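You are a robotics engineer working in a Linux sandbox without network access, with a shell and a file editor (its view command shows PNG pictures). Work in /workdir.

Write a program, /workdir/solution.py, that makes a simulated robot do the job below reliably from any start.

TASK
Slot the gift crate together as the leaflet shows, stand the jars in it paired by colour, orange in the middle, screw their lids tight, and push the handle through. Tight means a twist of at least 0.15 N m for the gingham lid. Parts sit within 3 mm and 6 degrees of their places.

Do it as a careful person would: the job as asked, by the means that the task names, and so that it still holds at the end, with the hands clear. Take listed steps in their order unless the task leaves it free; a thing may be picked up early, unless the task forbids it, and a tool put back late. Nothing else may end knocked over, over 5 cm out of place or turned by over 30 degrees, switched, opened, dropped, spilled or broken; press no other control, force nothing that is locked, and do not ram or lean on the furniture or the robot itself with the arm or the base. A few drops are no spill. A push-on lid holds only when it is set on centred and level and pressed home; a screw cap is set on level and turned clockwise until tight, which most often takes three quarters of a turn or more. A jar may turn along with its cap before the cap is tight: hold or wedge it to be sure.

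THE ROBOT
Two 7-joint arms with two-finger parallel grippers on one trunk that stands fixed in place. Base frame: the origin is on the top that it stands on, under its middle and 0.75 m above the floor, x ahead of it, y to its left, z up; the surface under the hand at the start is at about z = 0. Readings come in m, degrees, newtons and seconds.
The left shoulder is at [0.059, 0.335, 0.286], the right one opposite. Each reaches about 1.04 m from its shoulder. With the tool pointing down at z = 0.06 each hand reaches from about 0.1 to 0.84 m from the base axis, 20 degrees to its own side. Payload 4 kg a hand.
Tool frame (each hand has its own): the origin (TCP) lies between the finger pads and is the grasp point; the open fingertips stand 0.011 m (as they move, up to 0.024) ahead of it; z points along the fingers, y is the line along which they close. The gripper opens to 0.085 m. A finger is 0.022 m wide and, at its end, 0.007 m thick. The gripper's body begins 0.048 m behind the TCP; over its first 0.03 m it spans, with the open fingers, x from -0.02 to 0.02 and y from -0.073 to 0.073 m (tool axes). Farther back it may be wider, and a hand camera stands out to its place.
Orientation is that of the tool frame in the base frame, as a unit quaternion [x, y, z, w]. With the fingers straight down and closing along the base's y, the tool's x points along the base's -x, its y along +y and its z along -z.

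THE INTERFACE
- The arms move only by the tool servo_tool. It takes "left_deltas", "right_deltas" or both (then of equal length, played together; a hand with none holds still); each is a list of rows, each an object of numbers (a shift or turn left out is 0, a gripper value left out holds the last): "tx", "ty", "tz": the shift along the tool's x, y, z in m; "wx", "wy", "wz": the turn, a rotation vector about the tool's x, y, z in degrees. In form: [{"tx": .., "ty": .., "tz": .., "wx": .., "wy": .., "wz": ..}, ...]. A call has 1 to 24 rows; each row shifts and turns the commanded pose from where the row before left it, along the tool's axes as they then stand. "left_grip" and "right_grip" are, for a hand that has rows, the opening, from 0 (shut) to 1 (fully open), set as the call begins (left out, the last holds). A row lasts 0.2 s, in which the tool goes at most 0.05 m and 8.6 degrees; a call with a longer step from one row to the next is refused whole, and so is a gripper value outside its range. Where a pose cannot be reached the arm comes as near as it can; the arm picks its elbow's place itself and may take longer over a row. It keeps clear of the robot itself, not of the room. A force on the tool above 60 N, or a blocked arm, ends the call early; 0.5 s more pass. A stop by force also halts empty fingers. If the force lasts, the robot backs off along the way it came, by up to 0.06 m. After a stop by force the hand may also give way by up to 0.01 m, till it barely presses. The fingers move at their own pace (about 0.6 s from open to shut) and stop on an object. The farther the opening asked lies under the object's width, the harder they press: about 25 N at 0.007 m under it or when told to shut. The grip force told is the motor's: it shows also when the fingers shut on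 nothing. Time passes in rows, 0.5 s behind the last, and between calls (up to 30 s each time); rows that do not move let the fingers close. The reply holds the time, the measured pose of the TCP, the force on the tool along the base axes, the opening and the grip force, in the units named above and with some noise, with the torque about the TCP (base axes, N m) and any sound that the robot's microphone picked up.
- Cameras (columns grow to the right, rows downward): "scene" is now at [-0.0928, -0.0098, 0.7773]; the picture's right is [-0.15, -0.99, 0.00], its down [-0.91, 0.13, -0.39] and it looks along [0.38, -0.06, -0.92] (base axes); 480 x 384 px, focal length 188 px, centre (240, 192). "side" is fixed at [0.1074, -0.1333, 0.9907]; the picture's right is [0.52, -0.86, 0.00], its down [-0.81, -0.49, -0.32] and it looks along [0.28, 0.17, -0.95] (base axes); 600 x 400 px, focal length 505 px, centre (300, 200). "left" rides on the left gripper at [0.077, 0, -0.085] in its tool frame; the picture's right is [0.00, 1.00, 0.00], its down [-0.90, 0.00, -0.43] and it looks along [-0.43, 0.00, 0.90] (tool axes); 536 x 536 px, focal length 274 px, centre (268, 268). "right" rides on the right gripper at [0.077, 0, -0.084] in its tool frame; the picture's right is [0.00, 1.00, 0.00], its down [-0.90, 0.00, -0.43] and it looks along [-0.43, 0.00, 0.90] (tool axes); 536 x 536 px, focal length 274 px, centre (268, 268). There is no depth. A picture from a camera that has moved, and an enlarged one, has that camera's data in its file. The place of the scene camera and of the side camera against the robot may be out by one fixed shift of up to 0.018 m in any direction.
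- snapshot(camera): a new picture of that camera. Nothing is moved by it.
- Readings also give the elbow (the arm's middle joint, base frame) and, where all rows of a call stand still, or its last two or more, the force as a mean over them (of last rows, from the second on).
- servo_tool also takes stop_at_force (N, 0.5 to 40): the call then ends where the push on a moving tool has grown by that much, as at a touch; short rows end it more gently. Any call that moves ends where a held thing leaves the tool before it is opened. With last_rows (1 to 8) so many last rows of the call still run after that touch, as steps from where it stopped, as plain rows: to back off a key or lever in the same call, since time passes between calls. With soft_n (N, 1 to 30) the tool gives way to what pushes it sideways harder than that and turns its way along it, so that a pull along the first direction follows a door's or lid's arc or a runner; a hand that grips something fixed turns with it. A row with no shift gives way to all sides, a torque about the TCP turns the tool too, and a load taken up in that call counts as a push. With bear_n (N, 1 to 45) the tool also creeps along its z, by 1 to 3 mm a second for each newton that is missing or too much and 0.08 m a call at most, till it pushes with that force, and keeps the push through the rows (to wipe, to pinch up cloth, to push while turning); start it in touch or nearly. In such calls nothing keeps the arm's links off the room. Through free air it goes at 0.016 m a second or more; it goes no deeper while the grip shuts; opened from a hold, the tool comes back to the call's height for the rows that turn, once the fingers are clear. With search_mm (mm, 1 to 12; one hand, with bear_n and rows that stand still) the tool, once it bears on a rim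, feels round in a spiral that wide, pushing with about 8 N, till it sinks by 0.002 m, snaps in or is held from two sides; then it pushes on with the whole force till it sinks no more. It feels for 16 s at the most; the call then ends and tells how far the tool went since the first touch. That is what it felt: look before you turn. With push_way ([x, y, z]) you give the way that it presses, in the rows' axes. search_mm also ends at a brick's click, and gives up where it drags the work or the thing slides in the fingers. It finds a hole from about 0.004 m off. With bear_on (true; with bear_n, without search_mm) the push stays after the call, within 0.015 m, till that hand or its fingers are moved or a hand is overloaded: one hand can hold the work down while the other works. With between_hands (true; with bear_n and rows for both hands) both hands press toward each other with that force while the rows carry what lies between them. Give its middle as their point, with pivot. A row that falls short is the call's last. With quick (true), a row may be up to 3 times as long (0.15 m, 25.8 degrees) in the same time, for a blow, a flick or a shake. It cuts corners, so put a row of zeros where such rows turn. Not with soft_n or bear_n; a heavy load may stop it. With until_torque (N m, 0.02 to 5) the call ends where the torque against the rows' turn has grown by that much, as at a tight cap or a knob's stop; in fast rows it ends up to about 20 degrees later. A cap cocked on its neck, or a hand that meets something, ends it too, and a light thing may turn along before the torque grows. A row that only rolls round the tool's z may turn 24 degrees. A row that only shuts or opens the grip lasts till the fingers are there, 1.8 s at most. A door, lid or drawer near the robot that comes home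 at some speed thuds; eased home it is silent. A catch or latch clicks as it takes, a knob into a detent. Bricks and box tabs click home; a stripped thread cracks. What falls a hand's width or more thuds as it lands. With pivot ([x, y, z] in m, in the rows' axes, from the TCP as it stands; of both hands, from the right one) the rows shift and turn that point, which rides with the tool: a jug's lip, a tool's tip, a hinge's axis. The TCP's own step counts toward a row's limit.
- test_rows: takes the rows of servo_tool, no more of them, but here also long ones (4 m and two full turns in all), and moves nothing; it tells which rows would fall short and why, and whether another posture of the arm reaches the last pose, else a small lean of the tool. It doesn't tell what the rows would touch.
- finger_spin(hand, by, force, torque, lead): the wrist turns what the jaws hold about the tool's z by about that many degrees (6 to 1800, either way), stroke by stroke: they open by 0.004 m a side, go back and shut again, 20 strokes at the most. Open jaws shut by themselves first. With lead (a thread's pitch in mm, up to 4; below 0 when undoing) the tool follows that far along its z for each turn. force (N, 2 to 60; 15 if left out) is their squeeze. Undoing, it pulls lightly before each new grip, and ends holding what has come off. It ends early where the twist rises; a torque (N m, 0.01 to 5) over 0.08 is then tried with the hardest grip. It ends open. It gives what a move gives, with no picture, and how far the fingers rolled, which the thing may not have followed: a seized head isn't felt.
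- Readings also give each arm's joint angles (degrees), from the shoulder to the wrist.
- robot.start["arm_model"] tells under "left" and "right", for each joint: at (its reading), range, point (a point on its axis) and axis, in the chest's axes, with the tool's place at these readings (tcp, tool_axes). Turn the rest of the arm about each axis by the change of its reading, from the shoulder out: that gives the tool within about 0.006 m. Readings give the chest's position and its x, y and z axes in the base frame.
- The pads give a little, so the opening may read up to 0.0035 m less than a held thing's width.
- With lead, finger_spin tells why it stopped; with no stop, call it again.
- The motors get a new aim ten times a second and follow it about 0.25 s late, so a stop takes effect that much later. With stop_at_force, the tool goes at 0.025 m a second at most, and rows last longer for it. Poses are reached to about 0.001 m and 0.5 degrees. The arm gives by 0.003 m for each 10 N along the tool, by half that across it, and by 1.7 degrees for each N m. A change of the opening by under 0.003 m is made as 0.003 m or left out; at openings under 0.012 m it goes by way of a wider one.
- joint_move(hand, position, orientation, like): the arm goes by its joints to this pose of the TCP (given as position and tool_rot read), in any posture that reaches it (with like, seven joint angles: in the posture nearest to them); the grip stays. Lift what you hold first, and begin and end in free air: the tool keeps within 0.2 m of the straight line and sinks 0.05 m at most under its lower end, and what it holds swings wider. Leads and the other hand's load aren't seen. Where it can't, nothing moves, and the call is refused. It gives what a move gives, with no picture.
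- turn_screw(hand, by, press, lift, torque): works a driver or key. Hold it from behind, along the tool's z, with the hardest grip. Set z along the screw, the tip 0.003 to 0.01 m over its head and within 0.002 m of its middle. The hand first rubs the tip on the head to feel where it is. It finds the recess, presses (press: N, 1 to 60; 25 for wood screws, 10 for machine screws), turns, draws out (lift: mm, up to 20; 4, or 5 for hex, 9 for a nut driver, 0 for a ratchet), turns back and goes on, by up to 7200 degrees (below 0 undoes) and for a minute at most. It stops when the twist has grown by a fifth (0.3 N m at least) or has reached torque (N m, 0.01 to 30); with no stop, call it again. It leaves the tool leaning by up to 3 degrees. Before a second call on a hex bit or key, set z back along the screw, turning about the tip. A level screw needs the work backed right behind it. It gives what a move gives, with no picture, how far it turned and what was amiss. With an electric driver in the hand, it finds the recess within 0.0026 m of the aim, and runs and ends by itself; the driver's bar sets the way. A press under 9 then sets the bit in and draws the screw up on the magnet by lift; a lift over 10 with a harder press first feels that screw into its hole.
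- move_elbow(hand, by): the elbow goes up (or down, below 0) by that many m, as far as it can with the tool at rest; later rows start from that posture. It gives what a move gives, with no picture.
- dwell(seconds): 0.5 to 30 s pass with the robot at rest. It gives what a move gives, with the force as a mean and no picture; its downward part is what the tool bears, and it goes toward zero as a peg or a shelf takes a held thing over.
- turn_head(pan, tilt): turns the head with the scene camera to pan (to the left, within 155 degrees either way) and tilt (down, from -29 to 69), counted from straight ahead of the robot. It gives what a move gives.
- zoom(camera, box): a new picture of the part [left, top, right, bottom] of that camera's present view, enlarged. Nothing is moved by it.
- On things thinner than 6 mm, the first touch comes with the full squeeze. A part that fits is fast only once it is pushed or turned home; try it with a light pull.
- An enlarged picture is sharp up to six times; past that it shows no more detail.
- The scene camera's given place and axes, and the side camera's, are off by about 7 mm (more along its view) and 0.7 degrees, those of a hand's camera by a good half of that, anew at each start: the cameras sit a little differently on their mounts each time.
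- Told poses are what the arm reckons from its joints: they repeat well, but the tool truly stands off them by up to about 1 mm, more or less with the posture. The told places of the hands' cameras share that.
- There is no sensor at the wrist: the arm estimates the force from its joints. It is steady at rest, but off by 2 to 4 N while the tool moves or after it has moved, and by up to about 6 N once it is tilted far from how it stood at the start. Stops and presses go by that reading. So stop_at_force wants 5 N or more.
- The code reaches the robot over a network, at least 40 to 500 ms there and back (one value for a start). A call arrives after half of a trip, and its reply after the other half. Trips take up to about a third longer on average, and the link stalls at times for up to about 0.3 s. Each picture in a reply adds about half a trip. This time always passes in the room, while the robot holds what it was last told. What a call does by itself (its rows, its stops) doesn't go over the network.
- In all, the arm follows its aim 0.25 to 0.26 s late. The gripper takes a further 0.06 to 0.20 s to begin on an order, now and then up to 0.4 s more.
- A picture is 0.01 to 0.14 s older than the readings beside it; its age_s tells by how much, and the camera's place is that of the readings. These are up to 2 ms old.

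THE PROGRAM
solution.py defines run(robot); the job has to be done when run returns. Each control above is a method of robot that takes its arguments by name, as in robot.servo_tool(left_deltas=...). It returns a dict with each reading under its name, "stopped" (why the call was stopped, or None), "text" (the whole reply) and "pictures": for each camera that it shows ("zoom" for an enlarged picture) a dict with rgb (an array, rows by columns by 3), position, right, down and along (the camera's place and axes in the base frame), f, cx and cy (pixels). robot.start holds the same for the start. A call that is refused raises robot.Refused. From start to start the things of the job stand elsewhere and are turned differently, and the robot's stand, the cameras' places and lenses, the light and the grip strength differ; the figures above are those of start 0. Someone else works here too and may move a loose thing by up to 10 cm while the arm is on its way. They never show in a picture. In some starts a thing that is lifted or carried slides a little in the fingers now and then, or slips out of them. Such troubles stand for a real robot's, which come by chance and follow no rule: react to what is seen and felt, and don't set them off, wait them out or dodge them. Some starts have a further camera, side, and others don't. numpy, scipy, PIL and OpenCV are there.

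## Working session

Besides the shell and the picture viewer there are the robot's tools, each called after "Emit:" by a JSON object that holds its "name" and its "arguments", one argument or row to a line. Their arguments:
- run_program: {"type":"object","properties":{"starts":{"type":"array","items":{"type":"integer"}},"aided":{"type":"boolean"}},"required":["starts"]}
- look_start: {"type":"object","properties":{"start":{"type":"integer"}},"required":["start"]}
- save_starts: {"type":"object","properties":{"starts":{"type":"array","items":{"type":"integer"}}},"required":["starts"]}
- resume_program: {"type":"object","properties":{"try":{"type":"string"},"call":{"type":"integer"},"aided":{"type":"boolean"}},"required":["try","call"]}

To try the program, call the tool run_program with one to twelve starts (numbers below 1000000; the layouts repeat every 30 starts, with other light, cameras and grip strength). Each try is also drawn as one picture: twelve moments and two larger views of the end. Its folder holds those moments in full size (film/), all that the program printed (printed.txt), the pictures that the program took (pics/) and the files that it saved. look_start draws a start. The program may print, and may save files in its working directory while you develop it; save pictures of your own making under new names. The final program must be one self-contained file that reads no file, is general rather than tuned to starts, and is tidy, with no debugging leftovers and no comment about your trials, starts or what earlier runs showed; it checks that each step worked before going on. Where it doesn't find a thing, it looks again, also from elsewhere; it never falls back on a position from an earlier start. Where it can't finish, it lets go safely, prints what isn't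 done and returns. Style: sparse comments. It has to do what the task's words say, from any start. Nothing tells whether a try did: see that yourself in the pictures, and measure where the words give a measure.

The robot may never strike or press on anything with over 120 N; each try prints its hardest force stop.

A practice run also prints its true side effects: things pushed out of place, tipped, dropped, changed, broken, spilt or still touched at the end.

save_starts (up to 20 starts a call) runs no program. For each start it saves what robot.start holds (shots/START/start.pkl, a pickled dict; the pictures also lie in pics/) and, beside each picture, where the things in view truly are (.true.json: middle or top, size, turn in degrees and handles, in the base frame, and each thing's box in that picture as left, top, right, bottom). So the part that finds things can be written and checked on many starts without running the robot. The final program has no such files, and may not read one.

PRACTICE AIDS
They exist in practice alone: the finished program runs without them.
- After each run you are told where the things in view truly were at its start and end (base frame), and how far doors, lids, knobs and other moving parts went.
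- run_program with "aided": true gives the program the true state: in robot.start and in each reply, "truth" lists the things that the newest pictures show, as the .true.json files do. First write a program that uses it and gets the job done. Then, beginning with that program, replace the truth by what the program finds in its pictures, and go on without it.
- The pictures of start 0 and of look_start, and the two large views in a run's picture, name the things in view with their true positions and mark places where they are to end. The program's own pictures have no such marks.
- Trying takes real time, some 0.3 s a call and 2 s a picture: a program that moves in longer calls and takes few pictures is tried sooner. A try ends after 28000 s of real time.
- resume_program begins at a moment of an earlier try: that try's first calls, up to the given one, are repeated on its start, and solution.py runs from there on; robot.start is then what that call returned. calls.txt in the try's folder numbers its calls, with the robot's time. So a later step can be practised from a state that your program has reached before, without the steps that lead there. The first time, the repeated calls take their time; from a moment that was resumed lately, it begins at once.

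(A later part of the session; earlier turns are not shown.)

```bash
cd /workdir; cat src/b_fit.py
```

```text
# ---------------------------------------------------------------- pictures and model fitting

class Mount:
    """How a hand camera truly sits, relative to where it is told to be, and its white balance."""

    def __init__(self):
        self.error, self.gain = np.eye(4), np.ones(3, np.float32)


class View:
    def __init__(self, picture, mount, tool, opening, blockers=()):
        self.rgb = np.ascontiguousarray(picture['rgb'][..., :3]).astype(np.float32)
        axes = np.array([picture['right'], picture['down'], picture['along']], float).T
        self.told = pose(picture['position'], Rotation.from_matrix(axes).as_matrix())
        self.f, self.centre = picture['f'], np.array([picture['cx'], picture['cy']]) - 0.5
        self.size = np.array(self.rgb.shape[1::-1])
        self.mount, self.tool, self.opening, self.blockers = mount, tool, opening, blockers
        self.layers = {}

    @property
    def frame(self):
        return self.told @ self.mount.error

    @property
    def eye(self):
        return self.frame[:3, 3]

    def project(self, points):
        local = apply(inverse(self.frame), points)
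        return self.centre + self.f * local[..., :2] / np.maximum(local[..., 2:], 1e-3)

    def on_level(self, pixels, z):
        rays = np.insert((np.asarray(pixels, float) - self.centre) / self.f, 2, 1, axis=-1) @ self.frame[:3, :3].T
        return self.eye + rays * (z - self.eye[2]) / np.minimum(rays[..., 2:], -1e-3)

    def sees(self, points, others=(), border=4):
        pixels = self.project(points)
        seen = ((pixels > border) & (pixels < self.size - 1 - border)).all(1)
        solids = [(fingers(self.opening), self.tool, 0.8 * MM)] + [(s, T, 1.5 * MM) for s, T in self.blockers]
        for solid, T, grow in solids + [(s, T, -0.2 * MM) for s, T in others]:
            if seen.any():
                back = inverse(T)
                seen[seen] = ~solid.hides(apply(back, points[seen]), apply(back, self.eye), grow)
        return seen

    def uncovered(self):
        """1 where the picture shows the room rather than the gripper."""
        if 'uncovered' not in self.layers:
            mask = np.zeros(self.rgb.shape[:2], np.uint8)
            mask[2:-2, 2:-2] = 1
            for piece in fingers(self.opening).pieces:
                cv2.fillConvexPoly(mask, cv2.convexHull(self.project(apply(self.tool, piece)).astype(np.int32)), 0)
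            self.layers['uncovered'] = cv2.erode(mask, np.ones((9, 9))).astype(np.float32)
        return self.layers['uncovered']

    def sharpness(self, points):
        """Pixels to the millimetre on a level surface at these points."""
        sight = self.eye - points
        return self.f * MM * np.maximum(sight[..., 2], 0) / (sight ** 2).sum(-1)

    def layer(self, function):
        key = (function, *self.mount.gain)
        if key not in self.layers:
            self.layers[key] = function(self.rgb * self.mount.gain).astype(np.float32).reshape(*self.rgb.shape[:2], -1)
        return self.layers[key]


def sample(image, pixels):
    maps = pixels.reshape(len(pixels), -1, 2).astype(np.float32)
    values = cv2.remap(image, maps, None, cv2.INTER_LINEAR, borderMode=cv2.BORDER_REPLICATE)
    return values.reshape(*pixels.shape[:-1], -1)


def find_edges(view, model, T, reach, others=()):
    """Match the model's visible edges to the picture within reach pixels."""
    points, halves, sign, group = model.edges(view, T)
    if len(points):
        along = (view.project(points + halves) - view.project(points - halves)) / 2
        keep = view.sees(points, others) & (np.linalg.norm(along, axis=1) > 0.5)
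        points, along, sign, group = points[keep], along[keep], sign[keep], group[keep]
    if not len(points):
        return None
    pixels = view.project(points)
    normal = unit(along[:, ::-1] * [1, -1])
    steps = np.arange(-np.ceil(reach * 2) - 2, np.ceil(reach * 2) + 3) / 2
    grid = (pixels[:, None, None] + steps[:, None, None] * normal[:, None, None]
            + np.linspace(-1, 1, 5)[:, None] * along[:, None, None])
    profile = sample(view.layer(model.tint), grid).mean(2)
    slope = profile[:, 2:] - profile[:, :-2]
    strength = np.where(sign[:, None] == 0, np.linalg.norm(slope, axis=2), slope[..., 0] * sign[:, None])
    left, middle, right = strength[:, :-2], strength[:, 1:-1], strength[:, 2:]
    offsets = steps[2:-2]
    merit = np.where((middle >= left) & (middle > right), np.sqrt(np.maximum(middle, 0)), 0)
    best = np.argmax(merit * np.exp(-0.7 * (offsets / reach) ** 2), axis=1)
    rows = np.arange(len(points))
    a, b, c = left[rows, best], middle[rows, best], right[rows, best]
    shift = offsets[best] + 0.25 * np.clip((a - c) / np.minimum(a - 2 * b + c, -1e-6), -1, 1)
    weight = np.clip((merit[rows, best] ** 2 - 0.7) / 2.5, 0, 1)
    return dict(points=points, normal=normal, target=pixels + shift[:, None] * normal, shift=shift, weight=weight,
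                group=group)


def fit(model, T, views, free, reach=(6, 4, 2.5, 1.5, 1.5), others=(), axes=np.eye(3), mount=None):
    """Refine a pose on edges. free: expected error along and about the axes, in mm and degrees.

    With a mount, the camera's seat is refined too. Returns the pose and the share of edges that agree with it."""
    sigma = np.maximum(np.r_[np.array(free[:3]) * MM, np.radians(free[3:])], 1e-7)
    if mount:
        sigma = np.r_[sigma, [5 * MM] * 3, [0.01] * 3]
    start, T = T, T.copy()
    for pixels in reach:
        found = [(view, find_edges(view, model, T, pixels, others)) for view in views]
        found = [(view, e, apply(inverse(T), e['points'])) for view, e in found if e]
        if not found:
            return T, 0.0
        for _ in range(3):
            state = np.r_[(T[:3, 3] - start[:3, 3]) @ axes, spin_of(T[:3, :3] @ start[:3, :3].T) @ axes]
            if mount:
                state = np.r_[state, mount.error[:3, 3], spin_of(mount.error[:3, :3])]
            normal, push = np.diag(sigma ** -2), -state / sigma ** 2
            for view, e, local in found:
                frame, points = view.frame, apply(T, local)
                seen = apply(inverse(frame), points)
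                miss = ((view.project(points) - e['target']) * e['normal']).sum(1)
                pull = np.c_[e['normal'], -(e['normal'] * seen[:, :2]).sum(1) / seen[:, 2]] * view.f / seen[:, 2:]
                world = pull @ frame[:3, :3].T
                J = np.c_[world @ axes, np.cross(points - T[:3, 3], world) @ axes]
                if mount:
                    J = np.c_[J, -pull, -np.cross(seen, pull)]
                weight = e['weight'] / (1 + (miss / (0.3 * pixels)) ** 2) ** 2 / (0.4 * pixels) ** 2
                normal, push = normal + J.T @ (J * weight[:, None]), push - J.T @ (miss * weight)
            step = np.linalg.solve(normal, push)
            T = pose(T[:3, 3] + axes @ step[:3], spin(axes @ step[3:6]) @ T[:3, :3])
            if mount:
                mount.error = mount.error @ pose(step[6:9], spin(step[9:]))
    return T, agreement(model, T, views, others)


def best_fit(model, T, views, free, others=(), axes=np.eye(3), enough=0.8):
    """A fit that also tries poses round about as long as the agreement is less than enough."""
    def fit_from(start):
        return fit(model, start, views, free, (5, 4, 3, 2, 1.5, 1.5), others, axes)

    best = fit_from(T)
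    nudges = [(k, sign * free[k]) for k in range(6) for sign in (-1, 1) if free[k] > 1.5]
    for _ in range(3):
        if best[1] >= enough or not nudges:
            break
        better = max((fit_from(shifted(best[0], axes[:, k] * size * MM) if k < 3 else
                               shifted(best[0], 0, spin(axes[:, k - 3] * np.radians(size)))) for k, size in nudges),
                     key=lambda found: found[1])
        if better[1] < best[1] + 0.02:
            break
        best = better
    return best


def agreement(model, T, views, others=()):
    """How well the pictures bear out the model's edges, 0 to 1. Every group of edges has a say."""
    found = [e for e in (find_edges(view, model, T, 2.0, others) for view in views) if e]
    if not found:
        return 0.0
    marks = np.concatenate([e['weight'] * np.exp(-0.5 * e['shift'] ** 2) for e in found])
    groups = np.concatenate([e['group'] for e in found])
    means = [(marks[groups == g].sum() + 0.5) / (np.sum(groups == g) + 1) for g in np.unique(groups)]
    return np.exp(np.mean(np.log(means))) * min(1, len(marks) / 12)


def weave(view, T):
    """The heading of the checks on a lid, within a quarter turn."""
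    grid = np.mgrid[-16:17, -16:17].reshape(2, -1).T * MM
    points = apply(T, np.insert(grid[np.hypot(*grid.T) < 16.5 * MM], 2, LID.height / 2, axis=1))
    points = points[view.sees(points)]
    if len(points) < 200:
        return None
    values = sample(view.layer(redness), view.project(points))[:, 0]
    along = (points - T[:3, 3]) @ ring(1, 0, 360)[:180].T
    waves = [np.abs((values - values.mean()) @ np.exp(2j * np.pi * along / period)) for period in np.arange(5, 9, 0.3) * MM]
    return float(np.argmax(np.reshape(waves, (-1, 2, 90)).prod(1).max(0)))
```

```bash
cd /workdir; cat src/c_find.py
```

```text
# ---------------------------------------------------------------- finding things

class Chart:
    """Pictures laid over a surface and merged. Rows run along x, columns along y."""

    def __init__(self, views, centre, half, level, cell=1.5 * MM):
        self.cell, self.low = cell, np.asarray(centre[:2]) - half
        flat = np.indices(np.round(2 * np.asarray(half) / cell).astype(int)).transpose(1, 2, 0) * cell + self.low
        self.points = np.dstack([flat, level(flat) * np.ones(flat.shape[:2])]).astype(np.float32)
        self.sources = []
        for view in views:
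            pixels = view.project(self.points).astype(np.float32)
            weight = sample(view.uncovered(), pixels)[..., 0] * np.minimum(view.sharpness(self.points), 1.2) ** 2
            if weight.max() > 0.05:
                self.sources.append((view, pixels, weight[..., None].astype(np.float32)))
        self.weight = sum((weight for _, _, weight in self.sources), np.full((*flat.shape[:2], 1), 0.1, np.float32))

    def mean(self, tint, treat=lambda values: values):
        return sum(treat(sample(view.layer(tint), pixels)) * weight for view, pixels, weight in self.sources) / self.weight

    def grain(self):
        """Edge strength as a vector at twice the angle of the step, so that both senses add up."""
        def doubled(lab):
            gx, gy = cv2.Sobel(lab, -1, 0, 1, scale=0.25), cv2.Sobel(lab, -1, 1, 0, scale=0.25)
            xx, yy, xy = (cv2.transform(p, np.ones((1, 3))) for p in (gx * gx, gy * gy, gx * gy))
            return np.dstack([xx - yy, 2 * xy]) / (xx + yy + 30)[..., None]
        return self.mean(shade, doubled) + np.zeros(2, np.float32)

    def peaks(self, score, apart, count):
        size = 2 * int(apart / self.cell) + 1
        cells = np.argwhere((score >= cv2.dilate(score, np.ones((size, size)))) & (score > 0))
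        cells = cells[np.argsort(-score[tuple(cells.T)])[:count]]
        return [self.points[i, j].astype(float) for i, j in cells]

    def discs(self, radius):
        n = int(radius / self.cell) + 3
        x, y = np.mgrid[-n:n + 1, -n:n + 1]
        band, angle = np.exp(-(np.hypot(x, y) - radius / self.cell) ** 2), 2 * np.arctan2(y, x)
        cosine, sine = cv2.split(self.grain())
        return (cv2.filter2D(cosine, -1, band * np.cos(angle)) + cv2.filter2D(sine, -1, band * np.sin(angle))) / band.sum()

    def rectangles(self, length, width, count):
        """The best places and headings for an outline of this size."""
        grain, (rows, columns) = self.grain(), self.weight.shape[:2]
        a, b, size = length / self.cell / 2, width / self.cell / 2, int(np.hypot(rows, columns))
        found = []
        for yaw in np.arange(0, 180, np.degrees(2 / a)):
            turn = rot('z', yaw)[:2, :2]
            origin = np.array([rows, columns]) / 2 - turn @ [size / 2, size / 2]
            field = cv2.warpAffine(grain @ np.float32([np.cos(np.radians(2 * yaw)), np.sin(np.radians(2 * yaw))]),
                                   np.c_[turn, origin][::-1], (size, size), flags=cv2.INTER_LINEAR | cv2.WARP_INVERSE_MAP)
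            along, ends = cv2.blur(-field, (int(a) | 1, 1)), cv2.blur(field, (1, max(int(1.6 * b), 2) | 1))
            i, j = int(round(a)), int(round(b))
            sides = [along[j + dv:size - j + dv, i + du:size - i + du] for dv in (-j, j) for du in (-i // 2, i // 2)]
            weakest = np.minimum(ends[j:-j, :-2 * i], ends[j:-j, 2 * i:])
            score = np.maximum(np.minimum.reduce(sides), 0) * np.maximum(weakest, 0)
            for _ in range(4):
                _, best, _, (u, v) = cv2.minMaxLoc(score)
                cv2.circle(score, (u, v), 12, 0, -1)
                found.append((best, self.low + self.cell * (origin + turn @ [u + i, v + j]), yaw))
        kept = []
        for best, place, yaw in sorted(found, key=lambda entry: -entry[0]):
            if best > 0.002 and len(kept) < count and not any(
                    np.linalg.norm(place - p) < 0.012 and abs(wrap(yaw - y, 180)) < 12 for p, y in kept):
                kept.append((place, yaw))
        return kept


def base_pose(x, y, yaw, z=MAT + BASE.thickness / 2):
    return pose([x, y, z], rot('z', yaw) @ rot('x', 90))


def find_base(view, centre, half):
    chart = Chart([view], centre, half, lambda _: MAT + BASE.thickness, 2 * MM)
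    fits = [fit(BASE, base_pose(*place, yaw), [view], (8, 8, 8, 3, 3, 4), reach=(first, 6, 4, 2.5, 1.5, 1.5))
            for place, yaw in chart.rectangles(BASE.length, BASE.height, 3) for first in (6, 14)]
    return max(fits + [(None, 0.0)], key=lambda found: found[1])


def calibrate(views, rough):
    """Find the camera's true seat and white balance from several views of the base, and the base's pose."""
    mount, corners = views[0].mount, box((-0.1, 0.1), (0.006,), (-0.07, 0.07))
    views = [view for view in views if view.sees(apply(rough, corners)).sum() >= 3]

    def misses(x):
        mount.error = pose(x[:3], spin(x[3:6]))
        points = apply(base_pose(*x[6:]), corners)
        return np.concatenate([x[:3] * 60, x[3:6] * 30] + [(view.project(points) - seen).ravel() for view, seen in sightings])

    x = np.r_[np.zeros(6), rough[:2, 3], heading(rough[:3, 0])]
    for least in (0.7, 0.8):
        sightings = []
        for view in views:
            T, score = find_base(view, rough[:2, 3], (0.15, 0.15))
            if score > least:
                turned = pose(R=rot('y', 0 if T[:3, 0] @ rough[:3, 0] > 0 else 180))
                sightings.append((view, view.project(apply(T @ turned, corners))))
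        if len(sightings) < 4:
            return rough, 0.0
        x = least_squares(misses, x, x_scale='jac', loss='soft_l1', f_scale=0.5).x
        misses(x)
    T, score = fit(BASE, base_pose(*x[6:]), views, (5, 5, 0.3, 0.1, 0.1, 2), reach=(3, 2, 1.5, 1.5), mount=mount)
    beside = apply(T, box((-0.135, -0.12, 0.12, 0.135), (-0.006,), np.linspace(-0.06, 0.06, 7)))
    felt = np.vstack([sample(view.rgb, view.project(beside[view.sees(beside)])) for view in views])
    gain = np.array([118, 140, 160]) / np.median(felt, axis=0)
    mount.gain = (gain / gain.max()).astype(np.float32)
    return T, score


class Thing:
    """Something on the table. Once it is part of the crate, seat is its pose in the crate's frame."""

    def __init__(self, model, T, score=1.0):
        self.model, self.T, self.score = model, T, score
        self.jam = self.seat = None

    @property
    def place(self):
        return self.T[:3, 3]

    def overlaps(self, other):
        core = self.model.skin[::7] * 0.7
        inside = other.model.distance(apply(inverse(other.T) @ self.T, np.vstack([core, core / 2]))) < 1 * MM
        return inside.mean() > 0.15


class Crate:
    """The plates that stand in the crate so far, as one model."""

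    def __init__(self, parts):
        self.parts, self.tint = parts, shade

    def edges(self, view, T):
        found = []
        for number, part in enumerate(self.parts):
            points, halves, sign, group = part.model.edges(view, T @ part.seat)
            seen = view.sees(points, [(other.model, T @ other.seat) for other in self.parts if other is not part])
            found.append((points[seen], halves[seen], sign[seen], np.full(seen.sum(), number)))
        return [np.concatenate(column) for column in zip(*found)]


class Room:
    """What is known of the table: the tray, the leaflet, the crate's frame and the things."""

    def __init__(self, views, base):
        self.frame = pose([*base[:2, 3], 0], rot('z', wrap(heading(base[:3, 0]) - 90, 180)))
        self.things = [Thing(BASE, base)]
        self.things[0].seat = base_pose(0, 0, 90)
        self.centre, self.half = np.r_[base[0, 3] + 0.05, base[1, 3]], np.array([0.3, 0.46])
        chart = Chart(views, self.centre, self.half + [0.08, 0], lambda _: MAT, 3 * MM)
        outline = largest_patch(chart.mean(BLUE)[..., 0] > 0.45)
        if outline is None:
            raise Trouble('the tray is not to be seen')
        middle, size, angle = cv2.minAreaRect((chart.low + outline * chart.cell).astype(np.float32))
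        self.tray, self.tray_half = pose([*middle, 0], rot('z', angle)), (np.array(size) + chart.cell) / 2 + 7 * MM
        self.leaflet = self.find_leaflet(views)
        self.fixtures = [Thing(Solid([box((-1, 1), (-1, 1), (-0.1, 0))]), np.eye(4)),
                         Thing(Solid([box(*np.outer(self.tray_half, (-1, 1)), (-0.1, MAT - 0.5 * MM))]), self.tray)]
        self.fixtures += [self.leaflet] if self.leaflet else []

    def find_leaflet(self, views):
        chart = Chart(views, self.centre + [0.22, 0], (0.14, 0.38), lambda _: 0.0, 2 * MM)
        white = (chart.mean(WHITE)[..., 0] > 0.4) & (self.beyond_tray(chart.points) > 0)
        outline = largest_patch(cv2.morphologyEx(white.astype(np.uint8), cv2.MORPH_OPEN, np.ones((2, 2))))
        if outline is None or np.ptp(outline[:, 1]) * chart.cell < 0.15:
            return None
        points = chart.low + outline * chart.cell
        depths = [(points @ rot('z', yaw)[:2, :2], yaw) for yaw in np.arange(-25, 25, 0.5)]
        local, yaw = max(depths, key=lambda entry: np.sum(entry[0][:, 0] < np.percentile(entry[0][:, 0], 2) + 3 * MM))
        front = np.percentile(local[:, 0], 2)
        foot = local[local[:, 0] < front + 0.012, 1]
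        tent = [(x, y, z) for y in (foot.min(), foot.max()) for x, z in ((front, 0), (front + 0.115, 0.28), (front + 0.25, 0))]
        return Thing(Solid([tent]), pose(R=rot('z', yaw)))

    def beyond_tray(self, points):
        local = (points[..., :2] - self.tray[:2, 3]) @ self.tray[:2, :2]
        return (np.abs(local) - self.tray_half).max(-1)

    def floor(self, points, ease=0.012):
        return MAT * np.clip(0.5 - self.beyond_tray(points) / (2 * ease), 0, 1)

    def others(self, *but):
        return [(thing.model, thing.T) for thing in self.things if thing not in but]

    def guesses(self, model, lying, views, centre, half):
        """Poses worth testing; each entry lists the turns that one place may have."""
        def chart(height, cell=1.5 * MM):
            return Chart(views, centre, half, lambda points: self.floor(points) + height, cell)

        def at(place, height, yaws, R=np.eye(3)):
            return [pose([*place[:2], self.floor(place) + height], rot('z', yaw) @ R) for yaw in yaws]

        def patches(chart, tint, radius, count):
            return chart.peaks(cv2.GaussianBlur(chart.mean(tint), (0, 0), radius / chart.cell), 0.018, count)

        many = 12 if np.prod(half) > 0.03 else 5
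        if model is JAR:
            tops = chart(48 * MM)
            return [at(p, 26 * MM, range(0, 90, 10)) for p in tops.peaks(tops.discs(16.1 * MM), 0.018, many + 2)]
        if model is LID:
            return [at(p, 5.5 * MM, [0]) for p in patches(chart(8 * MM, 2 * MM), reddish, 0.011, 2 * many)]
        if model is HANDLE:
            return [at(p, z, [yaw], rot('y', 90)) for z in (14 * MM, 6 * MM)[lying:lying + 1]
                    for p, yaw in chart(z).rectangles(0.199, 0.012, many // 2)]
        if model is END and not lying:
            return [at(p, 63 * MM, range(0, 180, 8)) for z in (0.118, 0.09)
                    for p in patches(chart(z, 2 * MM), GREEN, 0.006, many // 2)]
        if model is END:
            return [[T @ pose([0, 0, 0.014]) for T in at(p, 4 * MM, range(0, 360, 8), rot('x', 90))]
                    for p in patches(chart(8 * MM, 3 * MM), GREEN, 0.03, 3)]
        if lying:
            return [at(p, 4 * MM, [yaw + turn], rot('x', 90)) for p, yaw in
                    chart(8 * MM).rectangles(model.length, model.height, many // 2) for turn in (0, 180)]
        return [at(p, model.height / 2, [yaw]) for p, yaw in chart(model.height).rectangles(model.length, 8 * MM, many)]

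    def measure(self, model, T, views, but=(), enough=0.0):
        """Fit a model near a pose, on the views that show it best."""
        views = best_views(views, apply(T, model.corners[::3]), 4)
        near = [(m, P) for m, P in self.others(*but) if np.linalg.norm(P[:2, 3] - T[:2, 3]) < m.reach + model.reach + 0.04]
        thing = Thing(model, *best_fit(model, T, views, (4.5, 4.5, 4.5, 8, 8, 8), near, T[:3, :3], enough))
        if model is HANDLE:
            thing.T = x_up(thing.T)
        self.judge(thing, views)
        return thing

    def search(self, model, views, count, centre=None, half=None, but=()):
        """Find up to count more things of this kind than the room holds."""
        centre, half = (self.centre, self.half) if centre is None else (centre, np.array([half, half]))
        known = [thing for thing in self.things if thing not in but]

        def distinct(things, least, most):
            kept = []
            for thing in sorted(things, key=lambda thing: -thing.score):
                if thing.score > least and len(kept) < most and not any(map(thing.overlaps, known + kept)):
                    kept.append(thing)
            return kept

        tried = []
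        for lying in (0, 1)[:1 if model in (JAR, LID) else 2]:
            fresh = []
            for poses in self.guesses(model, lying, views, centre, half):
                guess = Thing(model, poses[0])
                if not any(guess.overlaps(thing) for thing in known if thing.model is not BASE):
                    if len(poses) > 1:
                        best = best_views(views, apply(guess.T, model.corners[::3]), 3)
                        guess.T = max(poses, key=lambda T: fit(model, T, best, (4, 4, 1, 1, 1, 3), reach=(4,))[1])
                    fresh.append(self.measure(model, guess.T, views, but))
            tried += [thing if thing.score > 0.72 else self.measure(model, thing.T, views, but, 0.72)
                      for thing in distinct(fresh, 0.25, count + 1)]
            if len(distinct(tried, 0.7, count)) == count:
                break
        LOG.extend((model.name, 0, t.place.round(3), round(t.score, 2), t.jam, t.T) for t in tried)  # dbg
        return distinct(tried, 0.55, count)

    def track(self, thing, views):
        """Measure a loose thing again, or find it nearby if it was moved. Forgets a thing that isn't found."""
        seen = self.measure(thing.model, thing.T, views, [thing], 0.72)
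        if seen.score < 0.55 or seen.jam != thing.jam:
            found = self.search(thing.model, views[-1:], 2, thing.place[:2], 0.16, [thing])
            seen = next((other for other in found if other.jam == thing.jam), None)
        if seen:
            thing.T, thing.score = seen.T, seen.score
        else:
            self.things.remove(thing)
        return seen is not None

    def track_crate(self, views):
        crate = Crate([thing for thing in self.things if thing.seat is not None and isinstance(thing.model, Plate)])

        def fit_from(place, yaw):
            return fit(crate, pose([*place[:2], 0], rot('z', yaw)), views, (4, 4, 1.5, 0.2, 0.2, 2), (8, 5, 3, 2, 1.5, 1.5),
                       self.others(*crate.parts))

        yaw = heading(self.frame[:3, 0])
        frame, score = fit_from(self.frame[:2, 3], yaw)
        if score < 0.55:
            chart = Chart(views, self.frame[:2, 3], (0.24, 0.24), lambda _: MAT + BASE.thickness, 2 * MM)
            starts = [(place, yaw + wrap(turn - 90 - yaw, 180)) for place, turn in chart.rectangles(BASE.length, BASE.height, 4)]
            starts += [(self.frame[:3, 3] + shift, yaw) for shift in ring(0.008, 0, 6)]
            frame, score = max([(frame, score)] + [fit_from(*start) for start in starts], key=lambda found: found[1])
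        trace('crate', score, frame)  # dbg
        if score < 0.45:
            return False
        self.frame = frame
        for thing in self.things:
            if thing.seat is not None:
                thing.T = frame @ thing.seat
        return True

    def unswept(self, points, views):
        """The share of these points that stand over the mat and that no view shows to be clear, as beside a rack."""
        doubtful = (self.beyond_tray(points) < -0.012) & (points[:, 2] < MAT + 0.014)
        for view in views:
            doubtful &= ~(view.sees(points) & (sample(view.layer(BLUE), view.project(points))[:, 0] > 0.5))
        return doubtful.mean()

    def share(self, tint, points, views):
        values = [(sample(view.layer(tint), view.project(points[seen])).mean(), seen.mean() * view.sharpness(points[0]) ** 2)
                  for view in views for seen in [view.sees(points)] if seen.any()]
        return np.average([v for v, _ in values], weights=[w for _, w in values]) if values else 0.0

    def judge(self, thing, views):
        """Mark down a fit whose colours are wrong or that stands where nothing can."""
        if self.leaflet and self.leaflet.model.distance(apply(inverse(self.leaflet.T), thing.place[None]))[0] < 0:
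            thing.score = 0.0
        if thing.model is JAR:
            top = apply(thing.T, np.vstack([ring(r, 0.022, 8) for r in (0.006, 0.012)]))
            shares = {jam: self.share(mask, top, views) for jam, mask in JAMS.items()}
            thing.jam = max(shares, key=shares.get)
            thing.score *= min(1, shares[thing.jam] / 0.3)
        elif thing.model is END:
            thing.score *= min(1, self.share(GREEN, apply(thing.T, box((-0.02, 0, 0.02), (0,), (-0.03, 0, 0.03))), views) / 0.6)


def best_views(views, points, count):
    """The views of one camera that show these points best."""
    merit = {view: view.sharpness(points.mean(0)) * view.sees(points).mean() for view in views}
    ranked = sorted(views, key=merit.get, reverse=True)
    return max(([view for view in ranked if view.mount is mount][:count] for mount in {view.mount for view in views}),
               key=lambda chosen: sum(merit[view] for view in chosen))


def largest_patch(mask):
    outlines = cv2.findContours(mask.astype(np.uint8), cv2.RETR_EXTERNAL, cv2.CHAIN_APPROX_NONE)[0]
    return max(outlines, key=cv2.contourArea)[:, 0, ::-1] if outlines else None
LOG = []  # dbg
```

```bash
cd /workdir; cat src/d_arm.py src/e_plan.py
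```

```text
# ---------------------------------------------------------------- arms

class Arm:
    """One arm with its camera. A stance is the tool's x, y, z and its yaw (unwrapped), pitch and roll."""

    def __init__(self, robot, name):
        self.robot, self.name = robot, name
        self.side = 1 if name == 'left' else -1
        self.shoulder = np.array([0.059, 0.335 * self.side, 0.286])
        self.park = np.array([0.42, 0.42 * self.side, 0.33, 110 * self.side, 0, 0])
        self.mount, self.other = Mount(), None
        self.held = self.grasp = self.in_hand = None
        self.read(robot.start)
        wrist = robot.start[name + '_joint angles'][6]
        self.stance = self.measured(heading(self.tool[:3, 3] - self.shoulder) + self.side * (160 - wrist))
        self.camera = inverse(self.tool) @ View(robot.start['pictures'][name], self.mount, self.tool, self.opening).told

    def read(self, reply):
        self.tool = pose(reply[self.name + '_position'], Rotation.from_quat(reply[self.name + '_tool_rot']).as_matrix())
        self.opening = reply[self.name + '_opening']
        if self.held:
            self.held.T = self.tool @ self.in_hand

    def measured(self, yaw):
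        return np.r_[self.tool[:3, 3], angles_of(self.tool[:3, :3], yaw)]

    def holds(self):
        return self.held is not None and abs(self.opening - self.grasp.width) < 4 * MM

    def yaw_room(self, stance):
        """Degrees left to the nearer end of the wrist's range."""
        return 155 - abs(self.side * (stance[3] - heading(stance[:3] - self.shoulder)) - 160)

    def reaches(self, stance):
        wrist = stance[:3] - 0.31 * facing(*stance[3:])[:, 2] - self.shoulder
        return self.yaw_room(stance) >= 0 and np.hypot(*wrist[:2]) > 0.2 and 0.255 < np.linalg.norm(wrist) < 0.7

    def stance_for(self, T):
        return np.r_[T[:3, 3], angles_of(T[:3, :3], heading(T[:3, 3] - self.shoulder) + self.side * 160)]

    def aim(self, target, distance, yaw, pitch=0.0, high=15.0):
        """The stance that shows the target so many degrees above the picture's middle."""
        camera = pose(R=facing(yaw, pitch)) @ self.camera
        ray = camera[:3, :3] @ rot('x', high)[:, 2]
        return self.stance_for(pose(target - ray * distance - camera[:3, 3], facing(yaw, pitch)))

    def arc(self, start, goal):
        """Stances from start to goal on a curve round the shoulder, a row apart."""
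        a, b = ([np.hypot(*(s[:2] - self.shoulder[:2])), heading(s[:3] - self.shoulder), *s[2:]] for s in (start, goal))
        count = max(np.linalg.norm(goal[:3] - start[:3]) / 0.03, np.abs(goal[3:] - start[3:]).sum() / 8)
        return [np.r_[self.shoulder[:2] + s[0] * rot('z', s[1])[:2, 0], s[2:]] for s in np.linspace(a, b, int(count) + 2)[1:]]

    def rows(self, goals, step, turn):
        path = [self.stance]
        for goal in goals:
            change = goal - path[-1]
            count = int(np.ceil(max(np.linalg.norm(change[:3]) / step, np.abs(change[3:]).sum() / turn, 1)))
            path += list(np.linspace(path[-1], goal, count + 1)[1:])
        steps = [inverse(frame_of(a)) @ frame_of(b) for a, b in zip(path, path[1:])]
        return path, [dict(zip(('tx', 'ty', 'tz', 'wx', 'wy', 'wz'), map(float, [*T[:3, 3], *np.degrees(spin_of(T[:3, :3]))])))
                      for T in steps]

    def can_follow(self, goals):
        try:
            reply = self.robot.test_rows(**{self.name + '_deltas': self.rows(goals, 0.15, 30)[1]})
        except self.robot.Refused:
            return False
        trace('test', self.name, reply['text'][:300]) if 'fall short' in reply['text'] else 0  # dbg
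        return 'fall short' not in reply['text']

    def attempt(self, *goals, opening=None, step=0.04, turn=8.4, **options):
        """Go through the stances in straight lines; a repeated stance is a pause. Returns why it ended early, or None."""
        path, rows = self.rows(goals or [self.stance], step, turn)
        if opening is not None:
            options[self.name + '_grip'] = float(np.clip(opening / 0.085, 0, 1))
        for first in range(0, len(rows), 24):
            reply = self.robot.servo_tool(**{self.name + '_deltas': rows[first:first + 24]}, **options)
            self.read(reply)
            why = reply['stopped'] or ('out of reach' if 'out of reach' in reply['text'] else None)
            heard(reply, why)  # dbg
            if why:
                part = path[first:first + 25]
                line = np.vstack([np.linspace(a, b, 20) for a, b in zip(part, part[1:])])
                nearest = min(line, key=lambda stance: np.hypot(*np.multiply(apart(frame_of(stance), self.tool), (1, MM))))
                self.stance = nearest if "row's line" in why else self.measured(nearest[3])
                return why
        self.stance = path[-1]
        if not close_to(frame_of(self.stance), self.tool, 1.6 * MM, 0.8) and not self.held:
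            trace('off', self.name, apart(frame_of(self.stance), self.tool))  # dbg
            self.stance = self.measured(self.stance[3])
        return None

    def move(self, *goals, **options):
        why = self.attempt(*goals, **options)
        if why:
            raise Trouble(f'the {self.name} arm was stopped: {why}')
        if self.held and not self.holds():
            raise Trouble(f'the {self.held.model.name} slipped out')

    def feel(self, *goals, force=7.0):
        """Go slowly till something is touched; True if so."""
        why = self.attempt(*goals, goals[-1], step=0.005, turn=3, stop_at_force=force)
        if self.held and not self.holds():
            raise Trouble(f'the {self.held.model.name} slipped out')
        return why is not None

    def backed(self, distance, stance=None):
        """A stance drawn back along the fingers."""
        stance = self.stance if stance is None else stance
        return stance - np.r_[facing(*stance[3:])[:, 2] * distance, 0, 0, 0]

    def shut(self):
        self.move(self.stance, self.stance, opening=0)

    def let_go(self, opening):
        self.held = None
        self.move(self.stance, self.stance, opening=opening)

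    def look(self):
        reply = self.robot.snapshot(camera=self.name)
        self.read(reply)
        self.other.read(reply)
        view = View(reply['pictures'][self.name], self.mount, self.tool, self.opening, [(hand(self.other.opening), self.other.tool)])
        looked(self, view, reply)  # dbg
        return view


# ---------------------------------------------------------------- grasps

class Grasp:
    """The tool's pose G in a thing's frame, the width held, and the opening to come in with."""

    def __init__(self, G, width, play, cost):
        self.G, self.width, self.cost = G, width, cost
        self.entry, self.release = width + play, max(width + min(play, 6 * MM), 0.016)


def pinches(point, closing, approach, width, play, cost, leans=(0,)):
    """Grasps whose fingertips reach a point; when they lean, their leading corner does. Sizes in mm."""
    for lean in leans:
        z = spin(np.multiply(closing, np.radians(lean))) @ approach
        for y in (np.array(closing), np.negative(closing)):
            x = np.cross(y, z)
            origin = np.multiply(point, MM) - z * tip_reach(width * MM) - x * 0.011 * np.sign(round(x @ approach, 6))
            yield Grasp(pose(origin, np.c_[x, y, z]), width * MM, play * MM, cost + (lean / 20) ** 2)


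def plate_grasps(plate):
    half, top = plate.length / 2 / MM, plate.height / 2 / MM
    depth = min(26, 2 * top - 16)
    for x in np.arange(-(half // 7) + 2, half // 7 - 1) * 7:
        for way in (1, -1):
            pad = np.array([(x + a, 0, way * (top - b)) for a in range(-10, 11, 2) for b in np.linspace(1, depth, 7)]) * MM
            cover = np.mean(plate.distance(pad) < 0)
            if cover > 0.55:
                cost = (x / 30) ** 2 + 6 * (1 - cover)
                yield from pinches((x, 0, way * (top - depth)), (0, 1, 0), (0, 0, -way), 8, 14, cost, (0, -12, 12, -24, 24))
                yield from pinches((x, 0, way * (top - depth)), (0, 1, 0), (0, 0, -way), 8, 8, cost + 4)
            if top < 35 and abs(x) < 50:
                for play, cost in ((12, 0), (6, 3)):
                    yield from pinches((x, -2.3 * way, 0), (0, 0, 1), (0, -way, 0), 2 * top, play, cost + (x / 40) ** 2, (0, -20, 20))
    for way in (1, -1):
        if plate is END:
            yield from pinches((0, -2.3 * way, 48), (1, 0, 0), (0, -way, 0), 33.5, 12, 4, (0, -20, 20))
        for x, z, width in {SHORT: [(27.75, -1, 46.5), (-27.75, -1, 46.5)],
                            LONG: [(55.75, 1, 46.5), (-55.75, 1, 46.5), (0, 1, 47)]}.get(plate, ()):
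            yield from pinches((x, -0.8 * way, z * 8.7), (1, 0, 0), (0, -way, 0), width, 2.6, 12, (35 * way * z,))


@lru_cache(None)
def grasps(model):
    if isinstance(model, Plate):
        return list(plate_grasps(model))
    found = []
    if model is HANDLE:
        for end in (-1, 1):
            for depth, cost in ((9, 0), (4.3, 2)):
                found += pinches((-depth, 0, end * 90.5), (0, 1, 0), (-1, 0, 0), 12, 14, cost)
        return found
    for closing in ring(1, 0, 24)[:12]:
        for play, cost in ((14, 0), (7, 3)):
            found += pinches((0, 0, 16.5 if model is JAR else -1.7), closing, (0, 0, -1), 36 if model is JAR else 42, play, cost)
    return found


class Planner:
    """Chooses arms and grasps for taking a thing and bringing it to one of its goal poses."""

    def __init__(self, room, thing, goals, views=(), failures=()):
        self.room, self.thing, self.goals, self.views, self.failures = room, thing, goals, views, failures
        self.obstacles = room.fixtures + [other for other in room.things if other is not thing]
        self.known = {}

    def effort(self, arm, tool):
        if tool[2, 2] > -0.5:
            return np.inf
        stance = arm.stance_for(tool)
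        if not arm.reaches(stance):
            return np.inf
        failed = sum(20 for who, where in self.failures if who is arm and close_to(where, tool, 0.012, 25))
        return ((angle_between(tool[:3, 2], -UP) / 14) ** 2 + 4 * max(0, 1 - arm.yaw_room(stance) / 30)
                + 15 * max(0, -arm.side * stance[1]) + failed)

    def crowding(self, tool, *openings):
        key = (*(tool[:3].ravel() * 3000).round(), *openings)
            self.known[key] = 0.0
            for other in self.obstacles:
                room = min(gap(hand(opening), tool, other.model, other.T, 8 * MM) for opening in openings)
                self.known[key] += (4 - room / (2 * MM)) ** 2 if room > 0.3 * MM else np.inf
                if np.isinf(self.known[key]):
                    break

    def taking(self, arm, grasp, exact):
        tool = self.thing.T @ grasp.G
        cost = grasp.cost + self.effort(arm, tool)
        if exact and cost < np.inf:
            tips = box((-0.012, 0, 0.012), np.outer((-1, 1), grasp.entry / 2 + np.array([0, 0.004, 0.009])).ravel(),
                       [tip_reach(grasp.width) - 0.003])
            cost += self.crowding(tool, grasp.entry, grasp.width) + 40 * self.room.unswept(apply(tool, tips), self.views)
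        return cost

    def placing(self, arm, grasp, exact, G=None):
        """The cost of the best goal for this grasp, and that goal."""
        best = np.inf, None
        for goal in self.goals:
            tool = goal @ (grasp.G if G is None else G)
            cost = self.effort(arm, tool)
            if exact and cost < best[0]:
                cost += self.crowding(tool, grasp.release)
            if cost < best[0]:
                best = cost, goal
        return best

    def direct(self, arms):
        def cost(option, exact):
            taking = self.taking(*option, exact)
            return taking + self.placing(*option, exact)[0] if taking < np.inf else taking
        return cheapest([(arm, grasp) for arm in arms for grasp in grasps(self.thing.model)], cost)

    def partner(self, arm, grasp, G):
        """The best grasp for the other hand to take over with, while this one holds the thing at G."""
        def cost(second, exact):
            spread = angle_between(G[:3, 2], second.G[:3, 2])
            if not 65 < spread < 135:
                return np.inf
            total = second.cost + (self.placing(arm.other, second, exact)[0] if second.G[2, 2] < -0.9 else np.inf)
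            if exact and total < np.inf:
                room = gap(hand(grasp.entry), G, hand(second.entry), second.G, 0.02)
                total += (10 - room / (2 * MM)) ** 2 / 4 if room > 7 * MM else np.inf
            return total
        return cheapest(grasps(self.thing.model), cost)

    def choose(self, arms):
        """An arm and a grasp to take the thing with; a change of hands is allowed for where it has to be."""
        def cost(option, exact):
            taking = self.taking(*option, exact)
            return taking + self.partner(*option, option[1].G)[0] if exact and taking < np.inf else taking

        total, option = self.direct(arms)
        if option is None:
            total, option = cheapest([(arm, grasp) for arm in arms for grasp in grasps(self.thing.model)], cost, 25)
        trace('plan', self.thing.model.name, total, option and (option[0].name, option[0].stance_for(self.thing.T @ option[1].G), option[1].entry))  # dbg
        if option is None:
            raise Trouble(f'the {self.thing.model.name} is out of the fingers\' reach')
        return option


def cheapest(options, cost, most=200):
    """The option of least exact cost. The rough cost is never more than the exact one."""
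    best, tested = (np.inf, None), 0
    for rough, option in sorted(((cost(option, False), option) for option in options), key=lambda entry: entry[0]):
        if rough >= best[0] or tested >= most:
            break
        exact = cost(option, True)
        tested += exact < np.inf
        if exact < best[0]:
            best = exact, option
    return best
```

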